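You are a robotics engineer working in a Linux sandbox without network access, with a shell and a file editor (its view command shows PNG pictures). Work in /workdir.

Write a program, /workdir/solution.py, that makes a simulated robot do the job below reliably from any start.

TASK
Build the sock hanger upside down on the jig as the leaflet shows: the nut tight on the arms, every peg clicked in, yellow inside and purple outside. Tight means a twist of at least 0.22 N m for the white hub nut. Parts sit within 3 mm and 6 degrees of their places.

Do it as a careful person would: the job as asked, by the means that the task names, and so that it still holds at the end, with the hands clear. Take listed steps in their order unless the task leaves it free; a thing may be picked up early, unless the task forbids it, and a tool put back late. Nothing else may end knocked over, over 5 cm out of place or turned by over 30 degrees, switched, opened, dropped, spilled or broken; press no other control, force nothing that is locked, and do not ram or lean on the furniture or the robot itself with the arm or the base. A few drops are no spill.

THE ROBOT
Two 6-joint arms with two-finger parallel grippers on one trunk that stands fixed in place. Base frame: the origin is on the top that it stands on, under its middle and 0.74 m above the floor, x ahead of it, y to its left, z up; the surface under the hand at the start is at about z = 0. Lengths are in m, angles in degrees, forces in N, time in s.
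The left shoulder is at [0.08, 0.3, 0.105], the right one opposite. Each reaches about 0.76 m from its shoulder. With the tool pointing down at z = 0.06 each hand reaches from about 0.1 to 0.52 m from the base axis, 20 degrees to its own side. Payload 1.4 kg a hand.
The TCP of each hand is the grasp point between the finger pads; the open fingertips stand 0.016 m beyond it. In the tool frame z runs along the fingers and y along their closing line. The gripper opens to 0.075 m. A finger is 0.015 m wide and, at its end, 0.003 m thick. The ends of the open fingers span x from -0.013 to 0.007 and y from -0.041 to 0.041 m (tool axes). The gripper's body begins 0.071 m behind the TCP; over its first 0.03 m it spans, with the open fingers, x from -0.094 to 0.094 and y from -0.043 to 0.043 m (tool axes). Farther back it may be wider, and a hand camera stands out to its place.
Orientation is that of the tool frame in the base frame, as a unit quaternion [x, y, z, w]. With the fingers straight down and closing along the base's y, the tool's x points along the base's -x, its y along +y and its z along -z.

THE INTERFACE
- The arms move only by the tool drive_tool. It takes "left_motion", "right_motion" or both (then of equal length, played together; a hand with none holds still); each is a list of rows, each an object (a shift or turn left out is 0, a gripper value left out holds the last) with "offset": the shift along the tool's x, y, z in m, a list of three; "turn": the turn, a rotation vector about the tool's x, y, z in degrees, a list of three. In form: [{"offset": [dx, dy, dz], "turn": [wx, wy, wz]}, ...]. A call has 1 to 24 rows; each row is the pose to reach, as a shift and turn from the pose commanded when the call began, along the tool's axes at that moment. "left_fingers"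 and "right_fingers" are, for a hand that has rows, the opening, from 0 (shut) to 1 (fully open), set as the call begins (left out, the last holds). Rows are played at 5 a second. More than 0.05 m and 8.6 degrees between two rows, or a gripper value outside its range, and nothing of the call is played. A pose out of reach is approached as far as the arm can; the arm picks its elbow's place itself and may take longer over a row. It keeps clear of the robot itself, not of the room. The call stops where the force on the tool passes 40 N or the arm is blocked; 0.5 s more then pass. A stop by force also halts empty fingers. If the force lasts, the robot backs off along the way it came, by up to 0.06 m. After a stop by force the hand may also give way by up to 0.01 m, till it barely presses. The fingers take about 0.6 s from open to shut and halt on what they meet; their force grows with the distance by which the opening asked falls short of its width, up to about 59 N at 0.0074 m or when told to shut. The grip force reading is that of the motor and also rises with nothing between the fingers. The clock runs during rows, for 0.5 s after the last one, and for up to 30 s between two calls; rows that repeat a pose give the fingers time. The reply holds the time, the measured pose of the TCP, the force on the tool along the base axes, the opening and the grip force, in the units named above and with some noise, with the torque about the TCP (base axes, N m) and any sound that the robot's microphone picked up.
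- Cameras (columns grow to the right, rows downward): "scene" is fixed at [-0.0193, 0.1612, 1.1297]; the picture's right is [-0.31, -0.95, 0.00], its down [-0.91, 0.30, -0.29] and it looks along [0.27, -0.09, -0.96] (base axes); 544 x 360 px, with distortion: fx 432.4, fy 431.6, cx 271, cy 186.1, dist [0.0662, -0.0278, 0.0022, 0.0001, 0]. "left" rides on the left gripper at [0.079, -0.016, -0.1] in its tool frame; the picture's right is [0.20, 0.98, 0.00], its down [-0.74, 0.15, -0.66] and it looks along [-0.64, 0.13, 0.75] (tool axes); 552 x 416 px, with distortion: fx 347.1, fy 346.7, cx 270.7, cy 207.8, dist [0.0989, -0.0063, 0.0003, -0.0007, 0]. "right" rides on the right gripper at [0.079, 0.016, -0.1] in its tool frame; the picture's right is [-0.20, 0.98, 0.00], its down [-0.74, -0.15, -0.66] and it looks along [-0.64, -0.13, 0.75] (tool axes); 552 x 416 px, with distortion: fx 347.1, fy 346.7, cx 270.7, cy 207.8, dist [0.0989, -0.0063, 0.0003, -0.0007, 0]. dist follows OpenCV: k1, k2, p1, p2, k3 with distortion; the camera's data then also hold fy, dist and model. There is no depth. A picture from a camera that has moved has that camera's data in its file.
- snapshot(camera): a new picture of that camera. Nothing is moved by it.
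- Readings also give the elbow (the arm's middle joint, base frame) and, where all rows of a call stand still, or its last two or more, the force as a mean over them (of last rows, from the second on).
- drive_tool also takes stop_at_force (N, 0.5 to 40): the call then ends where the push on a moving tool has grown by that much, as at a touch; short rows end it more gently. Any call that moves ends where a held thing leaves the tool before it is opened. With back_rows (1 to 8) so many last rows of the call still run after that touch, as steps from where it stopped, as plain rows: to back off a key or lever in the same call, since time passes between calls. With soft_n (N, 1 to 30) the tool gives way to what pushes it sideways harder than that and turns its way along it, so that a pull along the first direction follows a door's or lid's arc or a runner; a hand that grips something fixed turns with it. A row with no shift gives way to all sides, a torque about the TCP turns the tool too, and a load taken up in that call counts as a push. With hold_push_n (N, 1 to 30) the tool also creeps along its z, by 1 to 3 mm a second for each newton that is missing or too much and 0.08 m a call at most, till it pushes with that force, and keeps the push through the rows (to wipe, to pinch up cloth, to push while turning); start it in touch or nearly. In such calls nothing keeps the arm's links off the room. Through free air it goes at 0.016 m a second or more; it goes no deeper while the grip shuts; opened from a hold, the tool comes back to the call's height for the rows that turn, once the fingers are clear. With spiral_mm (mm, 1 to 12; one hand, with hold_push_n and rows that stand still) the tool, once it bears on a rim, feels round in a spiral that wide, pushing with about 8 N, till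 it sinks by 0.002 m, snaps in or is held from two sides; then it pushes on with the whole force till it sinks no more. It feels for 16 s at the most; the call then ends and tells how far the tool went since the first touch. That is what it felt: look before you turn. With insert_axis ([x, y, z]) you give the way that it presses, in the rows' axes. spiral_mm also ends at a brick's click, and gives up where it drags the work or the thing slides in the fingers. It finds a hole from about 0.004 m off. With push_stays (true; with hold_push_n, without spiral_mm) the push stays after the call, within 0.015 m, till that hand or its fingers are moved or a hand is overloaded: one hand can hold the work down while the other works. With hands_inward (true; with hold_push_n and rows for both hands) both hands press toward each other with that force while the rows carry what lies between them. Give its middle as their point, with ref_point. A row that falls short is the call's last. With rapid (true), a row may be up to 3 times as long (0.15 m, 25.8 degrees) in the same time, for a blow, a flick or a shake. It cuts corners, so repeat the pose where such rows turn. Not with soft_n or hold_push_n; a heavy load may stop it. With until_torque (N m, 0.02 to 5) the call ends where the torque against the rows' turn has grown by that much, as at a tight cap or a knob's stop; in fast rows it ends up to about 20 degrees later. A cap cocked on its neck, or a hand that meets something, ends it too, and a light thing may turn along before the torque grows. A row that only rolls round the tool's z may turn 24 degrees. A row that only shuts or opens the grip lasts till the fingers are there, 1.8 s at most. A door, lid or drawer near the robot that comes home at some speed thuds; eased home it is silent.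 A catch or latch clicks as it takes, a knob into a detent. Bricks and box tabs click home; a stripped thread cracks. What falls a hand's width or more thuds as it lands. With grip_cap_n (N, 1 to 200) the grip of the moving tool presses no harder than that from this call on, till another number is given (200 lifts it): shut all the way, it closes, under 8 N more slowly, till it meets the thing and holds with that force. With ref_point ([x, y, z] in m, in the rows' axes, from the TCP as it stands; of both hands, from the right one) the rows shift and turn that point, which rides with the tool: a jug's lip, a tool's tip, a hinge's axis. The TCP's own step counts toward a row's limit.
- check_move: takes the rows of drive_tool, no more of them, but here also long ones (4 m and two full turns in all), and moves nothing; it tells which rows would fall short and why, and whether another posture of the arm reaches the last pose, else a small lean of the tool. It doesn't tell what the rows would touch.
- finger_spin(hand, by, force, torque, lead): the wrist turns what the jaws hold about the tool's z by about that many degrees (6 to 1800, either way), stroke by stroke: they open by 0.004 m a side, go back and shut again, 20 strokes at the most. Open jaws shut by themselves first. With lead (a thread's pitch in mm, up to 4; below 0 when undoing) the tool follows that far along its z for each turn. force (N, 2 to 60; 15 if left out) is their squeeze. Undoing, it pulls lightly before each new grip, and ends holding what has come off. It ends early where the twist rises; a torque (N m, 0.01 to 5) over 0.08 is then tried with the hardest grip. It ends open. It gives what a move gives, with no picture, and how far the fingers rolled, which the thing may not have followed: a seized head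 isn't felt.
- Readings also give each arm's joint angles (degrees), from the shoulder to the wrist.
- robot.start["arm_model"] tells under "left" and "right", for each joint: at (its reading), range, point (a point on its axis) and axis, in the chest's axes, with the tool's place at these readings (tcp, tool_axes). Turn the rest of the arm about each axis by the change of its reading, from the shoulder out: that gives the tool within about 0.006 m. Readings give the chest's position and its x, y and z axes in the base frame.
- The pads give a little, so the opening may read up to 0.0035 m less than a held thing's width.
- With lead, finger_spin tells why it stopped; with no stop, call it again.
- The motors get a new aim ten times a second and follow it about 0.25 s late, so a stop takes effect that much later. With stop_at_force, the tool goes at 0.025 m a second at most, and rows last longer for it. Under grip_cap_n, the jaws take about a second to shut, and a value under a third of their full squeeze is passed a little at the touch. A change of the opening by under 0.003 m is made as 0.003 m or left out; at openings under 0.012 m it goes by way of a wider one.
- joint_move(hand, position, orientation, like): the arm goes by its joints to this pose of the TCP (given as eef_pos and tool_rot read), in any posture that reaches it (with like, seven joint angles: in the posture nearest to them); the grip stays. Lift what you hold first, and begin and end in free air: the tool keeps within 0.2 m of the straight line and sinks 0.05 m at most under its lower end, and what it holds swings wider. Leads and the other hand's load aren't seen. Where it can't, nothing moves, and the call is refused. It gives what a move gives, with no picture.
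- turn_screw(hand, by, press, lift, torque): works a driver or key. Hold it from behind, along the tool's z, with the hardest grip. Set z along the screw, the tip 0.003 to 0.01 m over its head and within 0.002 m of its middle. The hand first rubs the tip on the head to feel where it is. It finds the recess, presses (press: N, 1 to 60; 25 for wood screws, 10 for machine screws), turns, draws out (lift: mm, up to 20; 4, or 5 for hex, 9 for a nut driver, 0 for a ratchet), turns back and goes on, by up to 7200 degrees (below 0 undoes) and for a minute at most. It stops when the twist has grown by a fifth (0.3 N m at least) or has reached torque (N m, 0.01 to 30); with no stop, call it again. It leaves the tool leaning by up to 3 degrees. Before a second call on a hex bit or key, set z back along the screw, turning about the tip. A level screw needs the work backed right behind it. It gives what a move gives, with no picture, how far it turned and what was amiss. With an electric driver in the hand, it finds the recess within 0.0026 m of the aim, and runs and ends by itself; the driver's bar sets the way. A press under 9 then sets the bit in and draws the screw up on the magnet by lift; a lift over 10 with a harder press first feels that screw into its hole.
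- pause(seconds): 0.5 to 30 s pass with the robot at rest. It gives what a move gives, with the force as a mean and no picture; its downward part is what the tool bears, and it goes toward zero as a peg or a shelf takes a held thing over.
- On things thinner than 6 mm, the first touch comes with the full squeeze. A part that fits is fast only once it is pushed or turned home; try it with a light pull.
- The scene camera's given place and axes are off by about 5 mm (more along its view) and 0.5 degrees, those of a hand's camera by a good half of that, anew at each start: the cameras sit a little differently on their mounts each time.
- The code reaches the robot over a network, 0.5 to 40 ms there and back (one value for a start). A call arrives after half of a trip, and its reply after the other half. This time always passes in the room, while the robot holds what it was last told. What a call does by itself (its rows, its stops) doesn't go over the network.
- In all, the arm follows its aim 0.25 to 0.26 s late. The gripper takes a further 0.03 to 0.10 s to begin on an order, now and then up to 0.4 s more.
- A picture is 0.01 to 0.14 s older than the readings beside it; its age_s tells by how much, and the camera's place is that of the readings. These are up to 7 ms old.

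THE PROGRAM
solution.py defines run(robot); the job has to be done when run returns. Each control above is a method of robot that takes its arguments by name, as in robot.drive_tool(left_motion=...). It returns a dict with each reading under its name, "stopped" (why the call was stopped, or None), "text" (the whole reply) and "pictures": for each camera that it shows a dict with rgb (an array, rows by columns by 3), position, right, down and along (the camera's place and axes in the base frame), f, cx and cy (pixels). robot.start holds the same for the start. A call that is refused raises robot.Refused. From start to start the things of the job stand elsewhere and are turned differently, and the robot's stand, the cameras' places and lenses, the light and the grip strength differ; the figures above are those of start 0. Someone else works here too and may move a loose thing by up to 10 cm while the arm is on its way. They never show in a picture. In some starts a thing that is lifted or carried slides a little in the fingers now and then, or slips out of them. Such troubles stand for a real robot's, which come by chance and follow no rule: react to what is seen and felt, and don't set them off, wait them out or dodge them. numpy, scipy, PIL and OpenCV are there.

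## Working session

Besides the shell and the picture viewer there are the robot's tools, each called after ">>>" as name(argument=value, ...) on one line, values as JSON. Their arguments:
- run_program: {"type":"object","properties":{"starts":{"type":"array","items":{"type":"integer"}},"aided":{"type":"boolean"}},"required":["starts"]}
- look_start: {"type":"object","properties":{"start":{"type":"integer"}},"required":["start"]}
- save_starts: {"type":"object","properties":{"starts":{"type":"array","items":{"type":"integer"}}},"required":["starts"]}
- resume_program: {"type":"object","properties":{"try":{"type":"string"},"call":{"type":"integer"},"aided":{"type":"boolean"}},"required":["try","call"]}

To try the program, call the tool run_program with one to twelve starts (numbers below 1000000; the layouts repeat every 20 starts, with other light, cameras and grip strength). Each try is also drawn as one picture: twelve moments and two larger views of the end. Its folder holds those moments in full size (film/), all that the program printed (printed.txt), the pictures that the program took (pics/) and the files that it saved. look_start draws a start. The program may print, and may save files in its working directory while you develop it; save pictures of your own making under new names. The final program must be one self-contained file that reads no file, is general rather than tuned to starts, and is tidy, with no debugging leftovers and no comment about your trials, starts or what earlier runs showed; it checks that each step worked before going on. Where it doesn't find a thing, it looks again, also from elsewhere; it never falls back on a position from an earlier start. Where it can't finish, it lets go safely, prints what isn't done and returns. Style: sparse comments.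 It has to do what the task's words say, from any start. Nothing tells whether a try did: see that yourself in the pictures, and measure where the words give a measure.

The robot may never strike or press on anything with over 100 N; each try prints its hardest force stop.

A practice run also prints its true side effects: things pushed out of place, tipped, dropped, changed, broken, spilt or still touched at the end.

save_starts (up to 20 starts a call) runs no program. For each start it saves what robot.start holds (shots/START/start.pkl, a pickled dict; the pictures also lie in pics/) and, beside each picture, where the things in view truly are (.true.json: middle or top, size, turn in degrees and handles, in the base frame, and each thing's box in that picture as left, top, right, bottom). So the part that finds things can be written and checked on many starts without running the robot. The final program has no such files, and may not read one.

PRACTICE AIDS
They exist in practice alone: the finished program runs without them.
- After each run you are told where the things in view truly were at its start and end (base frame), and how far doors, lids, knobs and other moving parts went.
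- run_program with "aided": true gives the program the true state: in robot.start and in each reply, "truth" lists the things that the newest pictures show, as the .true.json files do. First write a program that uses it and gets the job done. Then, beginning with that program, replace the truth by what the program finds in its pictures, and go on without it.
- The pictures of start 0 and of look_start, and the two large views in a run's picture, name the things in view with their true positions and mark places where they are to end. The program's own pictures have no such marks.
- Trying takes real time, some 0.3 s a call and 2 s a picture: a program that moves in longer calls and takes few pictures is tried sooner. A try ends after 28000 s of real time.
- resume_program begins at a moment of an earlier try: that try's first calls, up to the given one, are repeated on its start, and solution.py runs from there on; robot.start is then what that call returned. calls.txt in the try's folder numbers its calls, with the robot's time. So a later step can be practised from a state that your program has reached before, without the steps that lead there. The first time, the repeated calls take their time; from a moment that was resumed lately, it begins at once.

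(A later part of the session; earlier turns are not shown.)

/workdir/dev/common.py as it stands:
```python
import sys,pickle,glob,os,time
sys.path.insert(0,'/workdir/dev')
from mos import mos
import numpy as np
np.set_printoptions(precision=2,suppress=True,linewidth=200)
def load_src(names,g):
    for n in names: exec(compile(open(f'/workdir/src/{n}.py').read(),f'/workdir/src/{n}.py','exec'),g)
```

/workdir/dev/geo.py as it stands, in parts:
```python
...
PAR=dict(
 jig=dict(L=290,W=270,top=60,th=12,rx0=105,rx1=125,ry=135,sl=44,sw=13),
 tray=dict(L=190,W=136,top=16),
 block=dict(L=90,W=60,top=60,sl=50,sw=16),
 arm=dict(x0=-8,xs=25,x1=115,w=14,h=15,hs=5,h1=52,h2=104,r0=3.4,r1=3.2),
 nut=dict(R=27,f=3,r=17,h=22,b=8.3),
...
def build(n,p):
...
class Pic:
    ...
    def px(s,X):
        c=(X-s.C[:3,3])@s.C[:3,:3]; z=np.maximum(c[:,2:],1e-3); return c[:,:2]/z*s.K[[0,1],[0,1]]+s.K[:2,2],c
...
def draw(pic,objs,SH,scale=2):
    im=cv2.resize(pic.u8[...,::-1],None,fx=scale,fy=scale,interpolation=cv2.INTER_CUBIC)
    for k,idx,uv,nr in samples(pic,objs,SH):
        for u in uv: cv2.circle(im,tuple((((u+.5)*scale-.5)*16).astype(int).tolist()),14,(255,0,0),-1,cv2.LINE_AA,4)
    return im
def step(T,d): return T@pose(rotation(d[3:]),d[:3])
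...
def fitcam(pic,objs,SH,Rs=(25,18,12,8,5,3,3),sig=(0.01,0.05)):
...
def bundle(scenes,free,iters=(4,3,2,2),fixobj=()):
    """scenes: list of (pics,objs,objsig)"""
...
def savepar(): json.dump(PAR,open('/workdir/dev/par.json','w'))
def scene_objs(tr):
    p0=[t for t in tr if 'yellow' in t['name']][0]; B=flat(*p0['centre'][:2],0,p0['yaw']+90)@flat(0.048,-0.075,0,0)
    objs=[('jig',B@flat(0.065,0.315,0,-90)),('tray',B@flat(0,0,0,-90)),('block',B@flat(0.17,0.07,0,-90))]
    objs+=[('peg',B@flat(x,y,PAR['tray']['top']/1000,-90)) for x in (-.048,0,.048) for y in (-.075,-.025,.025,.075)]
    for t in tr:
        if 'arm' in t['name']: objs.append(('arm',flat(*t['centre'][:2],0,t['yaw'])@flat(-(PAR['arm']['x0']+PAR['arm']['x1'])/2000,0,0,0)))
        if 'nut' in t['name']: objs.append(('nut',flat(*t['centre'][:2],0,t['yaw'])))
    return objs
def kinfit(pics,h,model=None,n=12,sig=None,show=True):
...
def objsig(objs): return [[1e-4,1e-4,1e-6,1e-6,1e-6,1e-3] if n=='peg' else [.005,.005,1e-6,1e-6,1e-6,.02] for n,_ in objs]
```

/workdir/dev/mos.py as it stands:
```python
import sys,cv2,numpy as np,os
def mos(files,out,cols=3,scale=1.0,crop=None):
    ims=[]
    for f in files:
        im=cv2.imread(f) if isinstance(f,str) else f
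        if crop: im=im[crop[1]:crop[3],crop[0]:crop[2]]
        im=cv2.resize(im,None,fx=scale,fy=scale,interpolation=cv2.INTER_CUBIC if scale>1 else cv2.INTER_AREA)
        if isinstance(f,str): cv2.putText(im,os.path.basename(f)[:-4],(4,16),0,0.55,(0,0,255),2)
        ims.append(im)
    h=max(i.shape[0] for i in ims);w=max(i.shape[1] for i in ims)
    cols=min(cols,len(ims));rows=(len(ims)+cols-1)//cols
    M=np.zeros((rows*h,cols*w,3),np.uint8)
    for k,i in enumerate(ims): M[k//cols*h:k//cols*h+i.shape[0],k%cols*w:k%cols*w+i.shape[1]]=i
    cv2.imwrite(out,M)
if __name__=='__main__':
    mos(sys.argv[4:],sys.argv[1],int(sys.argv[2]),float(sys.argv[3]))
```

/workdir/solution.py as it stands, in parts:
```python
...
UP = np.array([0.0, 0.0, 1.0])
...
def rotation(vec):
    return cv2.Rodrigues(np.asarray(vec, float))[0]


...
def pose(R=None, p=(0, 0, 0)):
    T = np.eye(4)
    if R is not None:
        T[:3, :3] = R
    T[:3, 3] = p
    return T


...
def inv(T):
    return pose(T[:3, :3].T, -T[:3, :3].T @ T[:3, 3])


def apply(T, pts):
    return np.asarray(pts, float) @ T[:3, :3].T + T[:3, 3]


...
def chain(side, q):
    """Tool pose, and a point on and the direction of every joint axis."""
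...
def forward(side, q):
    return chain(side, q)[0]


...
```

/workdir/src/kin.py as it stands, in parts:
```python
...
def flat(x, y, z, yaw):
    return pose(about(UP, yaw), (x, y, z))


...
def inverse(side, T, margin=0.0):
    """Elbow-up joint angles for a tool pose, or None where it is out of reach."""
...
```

View /workdir/v/a.png

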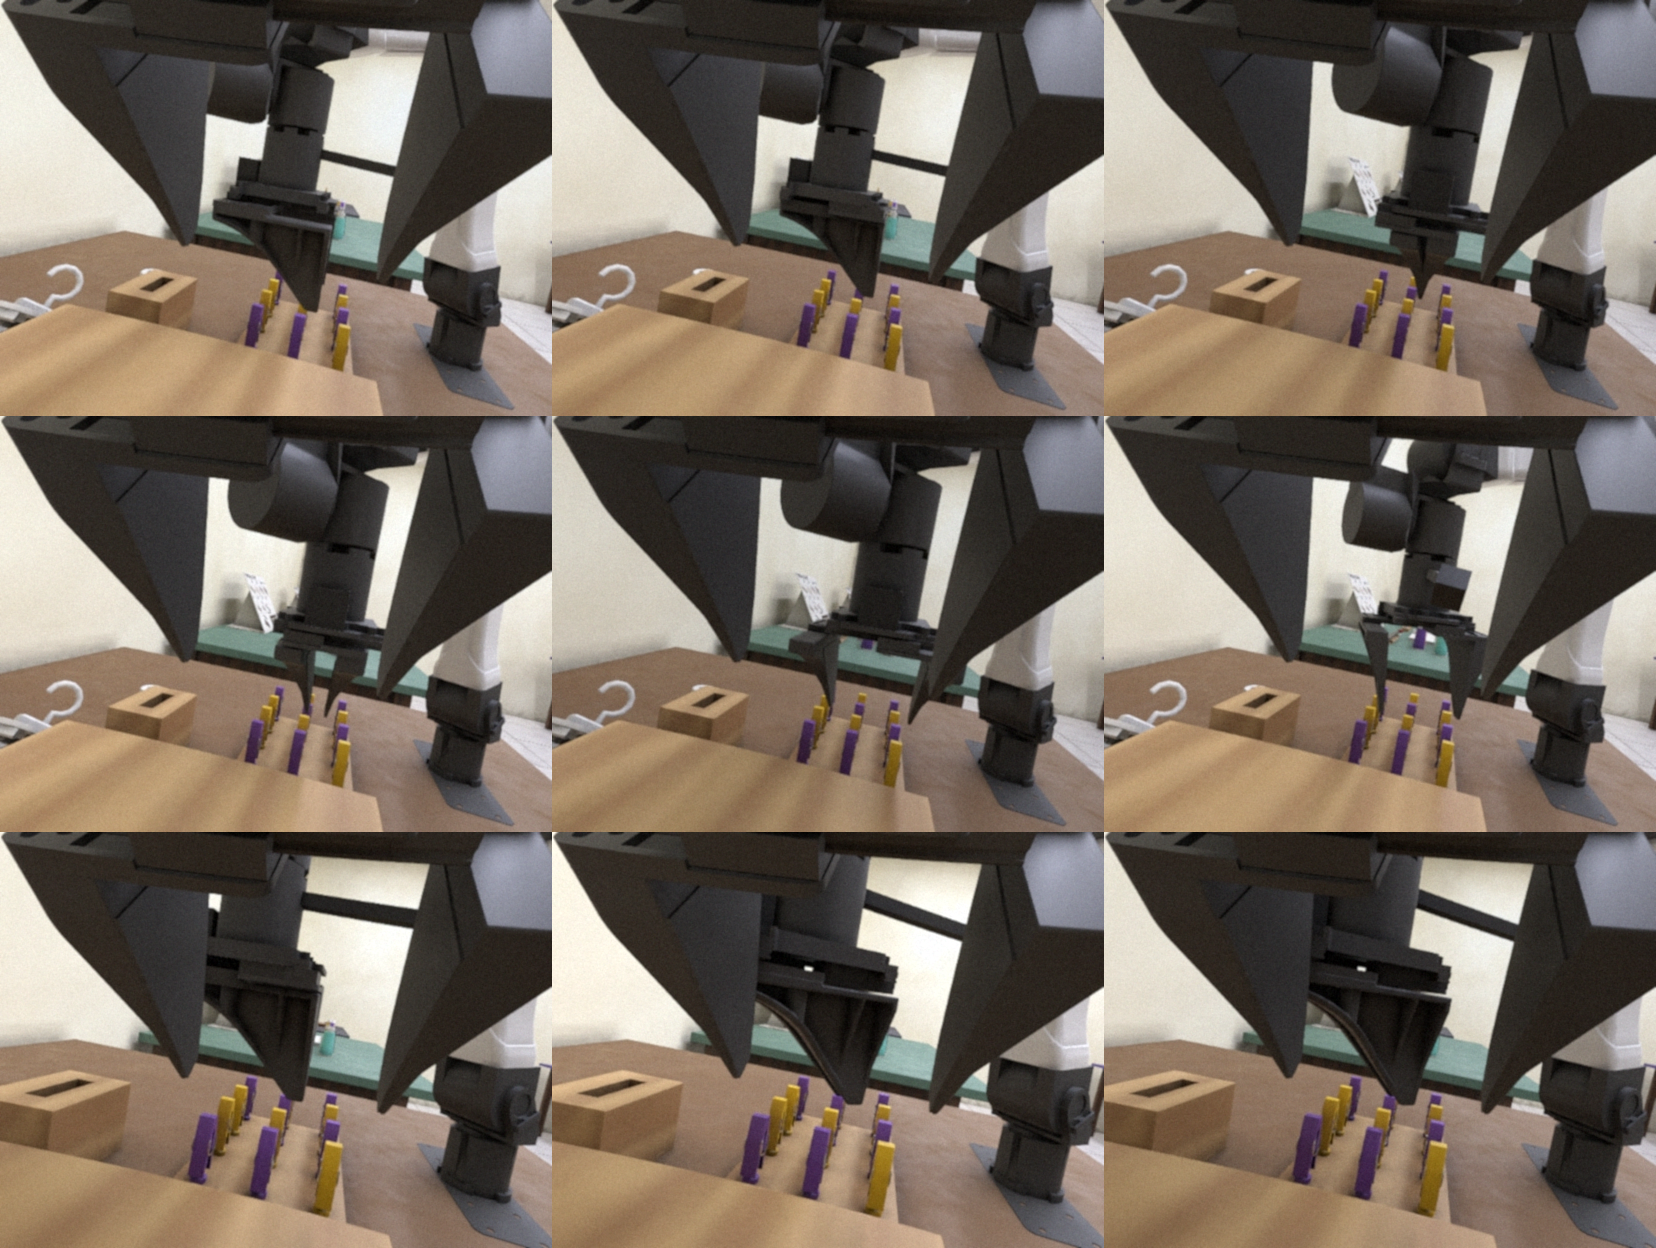

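```bash
cd /workdir; echo "import cv2" >> dev/common.py
cat >> dev/geo.py <<'E'
def torques(T,P,A):
    ms=[(1,(P[1]+P[2])/2,1.3),(2,(P[2]+P[3])/2,1.0),(3,P[4],0.6),(5,apply(T,(-0.035,0,-0.1)),0.8)]
    return np.array([sum(m*9.8*np.cross(x-P[j],-UP)@A[j] for l,x,m in ms if l>=j) for j in range(6)])
def truetool(h,th,q):
    T,P,A=chain(h,q); T=forward(h,q+th[:6]+torques(T,P,A)*[0,.05,0,.55,1.25,0])
    B=pose(None,P[0]); return B@pose(rotation(np.radians([th[15],th[16]-.9,0])),th[12:15]*1e-3)@inv(B)@T
def fullfit(ps,h,show=True):
    def model(th,p): return step(truetool(h,th,p.q)@inv(forward(h,p.q))@p.C0,np.r_[th[6:9]*1e-3,np.radians(th[9:12])])
    return kinfit(ps,h,model,sig=np.r_[[2.5]*6,[4]*3,[.25]*3,[6]*3,.5,.5],show=show)
def known(st,h):
    class O: pass
    ps=[]
    for d in pickle.load(open('/workdir/dev/cams.pkl','rb')):
        if d['st']==st and d['h']==h and d['tag']=='cal': o=O(); o.__dict__=d; ps.append(o)
    m,s=fullfit(ps,h); return m,s.x
def rectify(pic,T,u,v,ur,vr,res=0.0004,grid=0.01):
    U,V=np.meshgrid(np.arange(*ur,res),np.arange(*vr,res)); X=apply(T,U.reshape(-1,1)*u+V.reshape(-1,1)*v)
    im=cv2.remap(pic.u8,pic.px(X)[0].reshape(*U.shape,2).astype(np.float32),None,cv2.INTER_CUBIC)[...,::-1]; im=(255*(im/255.)**.6).astype(np.uint8).copy(); g=im.copy()
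    for a in np.arange(np.ceil(ur[0]/grid),ur[1]/grid):
        x=int(round((a*grid-ur[0])/res)); g[:,min(x,g.shape[1]-1)]=(0,0,255) if a==0 else (255,100,0)
        if a%2==0: cv2.putText(g,str(int(round(a*grid*1e3))),(x,12),0,.4,(0,0,255));cv2.putText(im,str(int(round(a*grid*1e3))),(x,12),0,.4,(0,0,255))
    for a in np.arange(np.ceil(vr[0]/grid),vr[1]/grid):
        y=int(round((a*grid-vr[0])/res)); g[min(y,len(g)-1)]=(0,0,255) if a==0 else (255,100,0)
        if a%2==0: cv2.putText(g,str(int(round(a*grid*1e3))),(0,y),0,.4,(0,0,255));cv2.putText(im,str(int(round(a*grid*1e3))),(0,y),0,.4,(0,0,255))
    return cv2.addWeighted(im,.65,g,.35,0)
E
cat > dev/c6.py <<'E'
from geo import *
L=pickle.load(open('runs/006_start7/log.pkl','rb'))
g=lambda t:[e['pic']['rgb'][::-1,::-1,::-1].copy() for e in L if e['kind']=='snap' and e['tag']==t]
a=cv2.resize(g('leaf')[5][190:320,20:330],None,fx=3.5,fy=3.5,interpolation=cv2.INTER_CUBIC)
b=cv2.resize(cv2.imread('runs/004_start3/pics/011_right.png')[58:188,405:552],None,fx=3.5,fy=3.5,interpolation=cv2.INTER_CUBIC)
cv2.imwrite('v/b.png',np.hstack([a,b]))
ml,tl=known(7,'left'); mr,tr=known(7,'right'); E=[e for e in L if e['kind']=='snap' and e['tag']=='grip']; I=np.eye(3); ims=[]
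for i,u,o,ur,vr,res in ((10,0,(0,0.002,0),(-.07,.03),(-.09,.03),.0002),(1,0,(0,0,0),(-.16,.12),(-.3,.03),.00055),(4,1,(-0.044,0,0),(-.11,.11),(-.3,.03),.00055)):
    e=E[i]; p=Pic(e['pic']); p.q=np.delete(e['r']['left_joint angles'],2); p.C=ml(p); T=truetool('right',tr,np.delete(e['r']['right_joint angles'],2))
    print(apply(inv(T),p.C[:3,3]))
    ims.append(rectify(p,T@pose(None,o),I[u],I[2],ur,vr,res,0.01 if res<.0003 else .02)[:600])
cv2.imwrite('v/a.png',np.hstack(ims))
E
python3 dev/c6.py
```

```text
left [-0.71  0.8   0.1   0.94 -1.06  0.63  0.92  1.49 -0.16 -0.04 -0.09 -0.1   3.44  0.21  0.87  0.18 -0.24] med 0.32
right [-0.01  0.13  0.46  1.85 -0.64  1.94 -2.81  0.71  4.2   0.08 -0.    0.05  9.95 -1.24 -1.45  0.04  0.05] med 0.24
[ 0.02  0.24 -0.06]
[ 0.02  0.33 -0.1 ]
[-0.33  0.02 -0.11]
```

View /workdir/v/a.png

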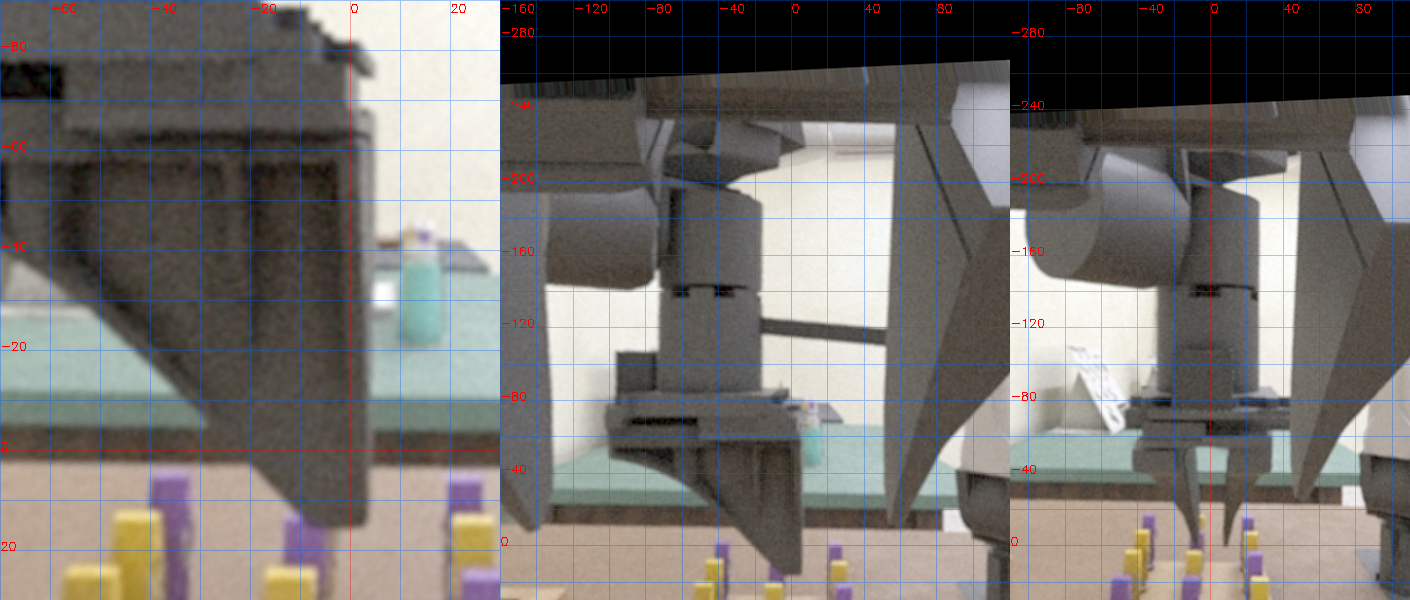

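View /workdir/v/b.png

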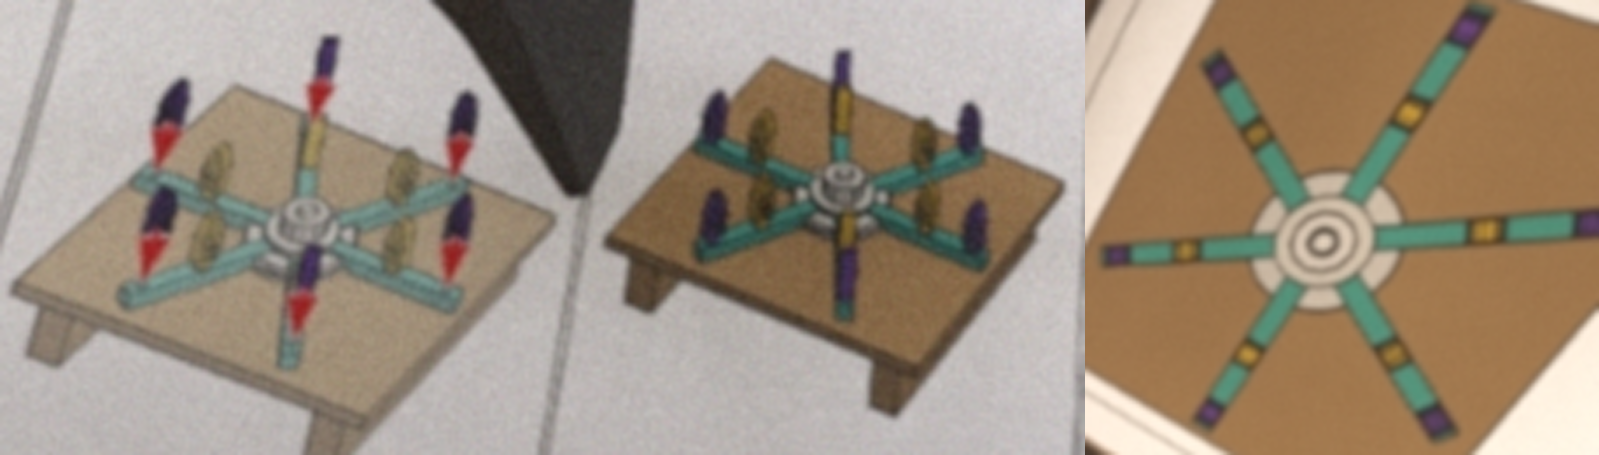

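```bash
cd /workdir
cat > dev/c7.py <<'E'
from geo import *
PAR['arm'].update(x0=-8.5,x1=114,w=14,h=15,h1=56,h2=102)
PAR['hub'].update(t=5,sh=41,pR=22,wi=29,wo=38,wh=11,ph=13)
S=pickle.load(open('shots/3/start.pkl','rb')); tr=json.load(open('shots/3/pics/000_scene.true.json'))['things']
objs=[o for o in scene_objs(tr) if o[0]!='arm']+[('hub',flat(.495,-.095,.064,-90))]
M=inv(forward('right',np.delete(S['right_joint angles'],2)))@Pic(S['pictures']['right']).C0
pics=[]
for f in sorted(glob.glob('runs/004_start3/pics/*_right.png'))[1:]:
    d=json.load(open(f[:-3]+'json')); d['rgb']=cv2.imread(f)[...,::-1].copy(); p=Pic(d); p.q=inverse('right',p.C0@inv(M),-5); pics.append(p)
SH={n:build(n,PAR[n]) for n in PAR}
for p in pics: fitcam(p,objs,SH)
for it in range(2):
    m,_=fullfit(pics,'right')
    for p in pics: p.C=m(p); fitcam(p,objs,SH,(8,5,3),(0.003,0.01))
sig=objsig(objs); sig[-1][2]=.002
bundle([(pics,objs,sig)],[('hub',k) for k in 'R t wi wo ch wh pr pR ph sr sh'.split()]+[('nut',k) for k in PAR['nut']]+[('block','top')],(4,4,3,3,3,2,2,2,2))
print(objs[-1][1][:3,3]*1e3,objs[2][1][:3,3]*1e3); savepar()
SH={n:build(n,PAR[n]) for n in PAR}
def crop(p,T,s=75,z=3.5):
    u=p.px(T[None,:3,3]+UP*.012)[0][0]; x,y=(np.maximum(u-s,0)*z).astype(int); return draw(p,objs,SH,z)[y:y+int(2*s*z),x:x+int(2*s*z)]
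mos([crop(pics[1],objs[-1][1]),crop(pics[4],objs[-1][1]),crop(pics[-2],objs[-2][1])],'v/a.png')
E
python3 dev/c7.py
```

```text
right [ 0.51 -1.14 -0.74  0.22  1.43  1.06  2.9  -2.22 -0.39 -0.1  -0.06 -0.07 -1.69  1.49  0.15 -0.09  0.87] med 0.46
right [ 0.59  0.05 -0.1  -1.    1.42  1.21  3.29 -0.29 -3.08 -0.14 -0.07 -0.07 -3.99 -0.18  2.59  0.21  0.3 ] med 0.27
R 4 mad 0.359
R 4 mad 0.318
R 3 mad 0.286
R 3 mad 0.277
R 3 mad 0.276
R 2 mad 0.252
R 2 mad 0.24
R 2 mad 0.238
R 2 mad 0.234
hub {'R': 42.27, 't': 3.84, 'wi': 28.17, 'wo': 39.18, 'ch': 7.71, 'wh': 11.4, 'pr': 2.81, 'pR': 24.04, 'ph': 13.81, 'sr': 7.94, 'sh': 40.39, 'kl': 42.0, 'kw': 11.0, 'kh': 10.0, 'hr': 13.0, 'hz': -37.0, 'hw': 2.8}
nut {'R': 27.25, 'f': 3.77, 'r': 17.35, 'h': 22.1, 'b': 8.35}
block {'L': 90.0, 'W': 60.0, 'top': 63.18, 'sl': 52.0, 'sw': 16.0}
[495.07 -94.79  64.15] [495.18 -94.73   0.  ]
```

View /workdir/v/a.png

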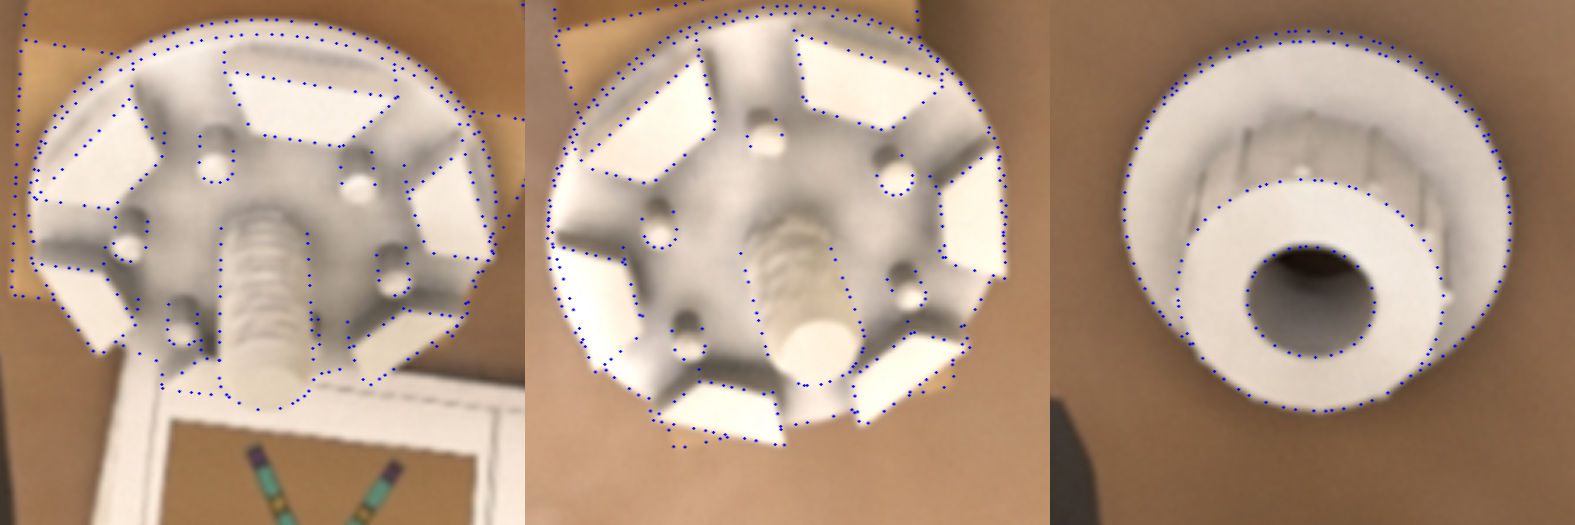

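```bash
cd /workdir && ls -la . src dev runs && cat src/kin.py
```

```text
.:
total 52
drwxr-xr-x  9 agent agent 4096 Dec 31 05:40 .
drwxr-xr-x 22 root  root  4096 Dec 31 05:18 ..
drwxr-xr-x  2 agent agent 4096 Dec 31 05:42 dev
drwxr-xr-x  2 agent agent 4096 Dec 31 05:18 pics
drwxr-xr-x  9 agent agent 4096 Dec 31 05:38 runs
drwxr-xr-x 22 agent agent 4096 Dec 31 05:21 shots
-rw-r--r--  1 agent agent 8230 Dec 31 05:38 solution.py
drwxr-xr-x  2 agent agent 4096 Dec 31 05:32 src
drwxr-xr-x  3 agent agent 4096 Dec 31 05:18 start0
drwxr-xr-x  2 agent agent 4096 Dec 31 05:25 v

dev:
total 129712
drwxr-xr-x 2 agent agent      4096 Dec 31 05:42 .
drwxr-xr-x 9 agent agent      4096 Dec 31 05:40 ..
-rw-r--r-- 1 agent agent       452 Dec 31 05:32 c1.py
-rw-r--r-- 1 agent agent      1407 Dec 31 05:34 c2.py
-rw-r--r-- 1 agent agent      1222 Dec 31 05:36 c3.py
-rw-r--r-- 1 agent agent       771 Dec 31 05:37 c4.py
-rw-r--r-- 1 agent agent      2908 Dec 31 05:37 c5.py
-rw-r--r-- 1 agent agent      1038 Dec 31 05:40 c6.py
-rw-r--r-- 1 agent agent      1372 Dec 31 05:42 c7.py
-rw-r--r-- 1 agent agent    319814 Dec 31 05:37 cams.pkl
-rw-r--r-- 1 agent agent       302 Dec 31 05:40 common.py
-rw-r--r-- 1 agent agent     11301 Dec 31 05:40 geo.py
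-rw-r--r-- 1 agent agent       827 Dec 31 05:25 mos.py
-rw-r--r-- 1 agent agent      1149 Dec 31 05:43 par.json
-rw-r--r-- 1 agent agent 132419902 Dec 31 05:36 scenes.pkl
-rw-r--r-- 1 agent agent      2915 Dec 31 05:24 x1.py
-rw-r--r-- 1 agent agent      1353 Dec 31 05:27 x2.py
-rw-r--r-- 1 agent agent      1380 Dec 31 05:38 x3.py
-rw-r--r-- 1 agent agent      2422 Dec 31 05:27 xlib.py

runs:
total 36
drwxr-xr-x 9 agent agent 4096 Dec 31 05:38 .
drwxr-xr-x 9 agent agent 4096 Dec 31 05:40 ..
drwxr-xr-x 3 agent agent 4096 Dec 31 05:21 002_start0
drwxr-xr-x 4 agent agent 4096 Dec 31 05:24 003_start3
drwxr-xr-x 4 agent agent 4096 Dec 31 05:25 004_start3
drwxr-xr-x 4 agent agent 4096 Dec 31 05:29 005_start10
drwxr-xr-x 4 agent agent 4096 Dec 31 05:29 005_start15
drwxr-xr-x 4 agent agent 4096 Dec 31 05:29 005_start7
drwxr-xr-x 4 agent agent 4096 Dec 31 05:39 006_start7

src:
total 24
drwxr-xr-x 2 agent agent 4096 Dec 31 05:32 .
drwxr-xr-x 9 agent agent 4096 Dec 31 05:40 ..
-rw-r--r-- 1 agent agent 4428 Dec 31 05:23 kin.py
-rw-r--r-- 1 agent agent 5366 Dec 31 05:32 shape.py
import math

import cv2
import numpy as np
from scipy import ndimage
from scipy.optimize import least_squares
from scipy.spatial.transform import Rotation

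UP = np.array([0.0, 0.0, 1.0])
SIDE = {"left": 1.0, "right": -1.0}


# ---------------------------------------------------------------- geometry

def unit(v):
    v = np.asarray(v, float)
    return v / (np.linalg.norm(v) + 1e-12)


def wrap(deg, period=360.0):
    return (deg + period / 2) % period - period / 2


def rotation(vec):
    return cv2.Rodrigues(np.asarray(vec, float))[0]


def rotvec(R):
    return Rotation.from_matrix(R).as_rotvec()


def about(axis, deg):
    return rotation(unit(axis) * math.radians(deg))


def pose(R=None, p=(0, 0, 0)):
    T = np.eye(4)
    if R is not None:
        T[:3, :3] = R
    T[:3, 3] = p
    return T


def flat(x, y, z, yaw):
    return pose(about(UP, yaw), (x, y, z))


def inv(T):
    return pose(T[:3, :3].T, -T[:3, :3].T @ T[:3, 3])


def apply(T, pts):
    return np.asarray(pts, float) @ T[:3, :3].T + T[:3, 3]


def shifted(T, d):
    return pose(T[:3, :3], T[:3, 3] + d)


def heading(v):
    return math.degrees(math.atan2(v[1], v[0]))


def direction(deg):
    return np.array([math.cos(math.radians(deg)), math.sin(math.radians(deg)), 0.0])


def angle(a, b):
    return math.degrees(math.acos(np.clip(unit(a) @ unit(b), -1, 1)))


def gap(A, B):
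    """Distance (m) and angle (degrees) between two poses."""
    cos = (np.trace(A[:3, :3].T @ B[:3, :3]) - 1) / 2
    return np.linalg.norm(A[:3, 3] - B[:3, 3]), math.degrees(math.acos(np.clip(cos, -1, 1)))


def between(A, B, s):
    turn = rotvec(A[:3, :3].T @ B[:3, :3])
    return pose(A[:3, :3] @ rotation(turn * s), A[:3, 3] * (1 - s) + B[:3, 3] * s)


def frame(z, x_hint, p):
    z = unit(z)
    y = unit(np.cross(z, x_hint))
    return pose(np.column_stack([np.cross(y, z), y, z]), p)


def downward(p, yaw, lean=0.0):
    """Tool pose with the camera facing along yaw and the fingers leaning that way."""
    R = about(UP, yaw) @ about((0, 1, 0), 180.0 - lean)
    return pose(R, p)


# -------------------------------------------------------------- kinematics

JOINT_LOW = np.array([-148.0, -88.0, 2.0, -88.0, 2.0, -118.0])
JOINT_HIGH = np.array([173.0, 118.0, 175.0, 88.0, 178.0, 118.0])
JOINT_ZERO = np.array([0.0, 0.0, 90.0, 90.0, 90.0, 0.0])
JOINT_POINTS = np.array([[0.06, 0.3, 0.064], [0.08, 0.3, 0.105], [0.08, 0.3, 0.369],
                         [0.325, 0.3, 0.429], [0.325, 0.3, 0.355], [0.325, 0.3, 0.355]])
JOINT_AXES = np.array([[0, 0, -1], [0, 1, 0], [0, 1, 0], [0, 1, 0], [1, 0, 0], [0, 0, 1]], float)
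TCP_AT_ZERO = np.array([0.281, 0.3, 0.1887])
WRIST_IN_TOOL = np.array([-0.044, 0.0, -0.1663])


def chain(side, q):
    """Tool pose, and a point on and the direction of every joint axis."""
    s = SIDE[side]
    R, t = np.eye(3), np.zeros(3)
    points, axes = np.empty((6, 3)), np.empty((6, 3))
    for k, turn in enumerate(np.radians(q - JOINT_ZERO)):
        point, axis = JOINT_POINTS[k] * (1, s, 1), JOINT_AXES[k] * (s, 1, s)
        points[k], axes[k] = R @ point + t, R @ axis
        R = R @ rotation(axis * turn)
        t = points[k] - R @ point
    return pose(R * (-1, 1, -1), R @ (TCP_AT_ZERO * (1, s, 1)) + t), points, axes


def forward(side, q):
    return chain(side, q)[0]


def inverse(side, T, margin=0.0):
    """Elbow-up joint angles for a tool pose, or None where it is out of reach."""
    s = SIDE[side]
    wrist = apply(T, WRIST_IN_TOOL) - (0.06, 0.3 * s, 0.105)
    azimuth = heading(wrist)
    R = about(UP, -azimuth) @ T[:3, :3] * (-1, 1, -1)
    pitch = math.atan2(R[0, 2], R[2, 2])
    sway = math.asin(np.clip(-R[1, 2], -1, 1))
    roll = math.atan2(R[1, 0], R[1, 1])
    r = math.hypot(wrist[0], wrist[1]) - 0.02 + 0.074 * math.sin(pitch)
    h = wrist[2] + 0.074 * math.cos(pitch)
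    upper, fore, crook = 0.264, math.hypot(0.245, 0.06), math.atan2(0.06, 0.245)
    cos = (r * r + h * h - upper ** 2 - fore ** 2) / (2 * upper * fore)
    if abs(cos) > 1 - 0.002 * margin:
        return None
    bend = math.acos(cos)
    shoulder = math.atan2(r, h) - math.atan2(fore * math.sin(bend), upper + fore * cos)
    elbow = bend + crook
    q = np.degrees([0, shoulder, elbow, pitch - shoulder - elbow + math.pi, s * sway, s * roll])
    q[0], q[3], q[4] = -s * azimuth, wrap(q[3]), q[4] + 90
    if np.any(q < JOINT_LOW + margin) or np.any(q > JOINT_HIGH - margin):
        return None
    return q
```

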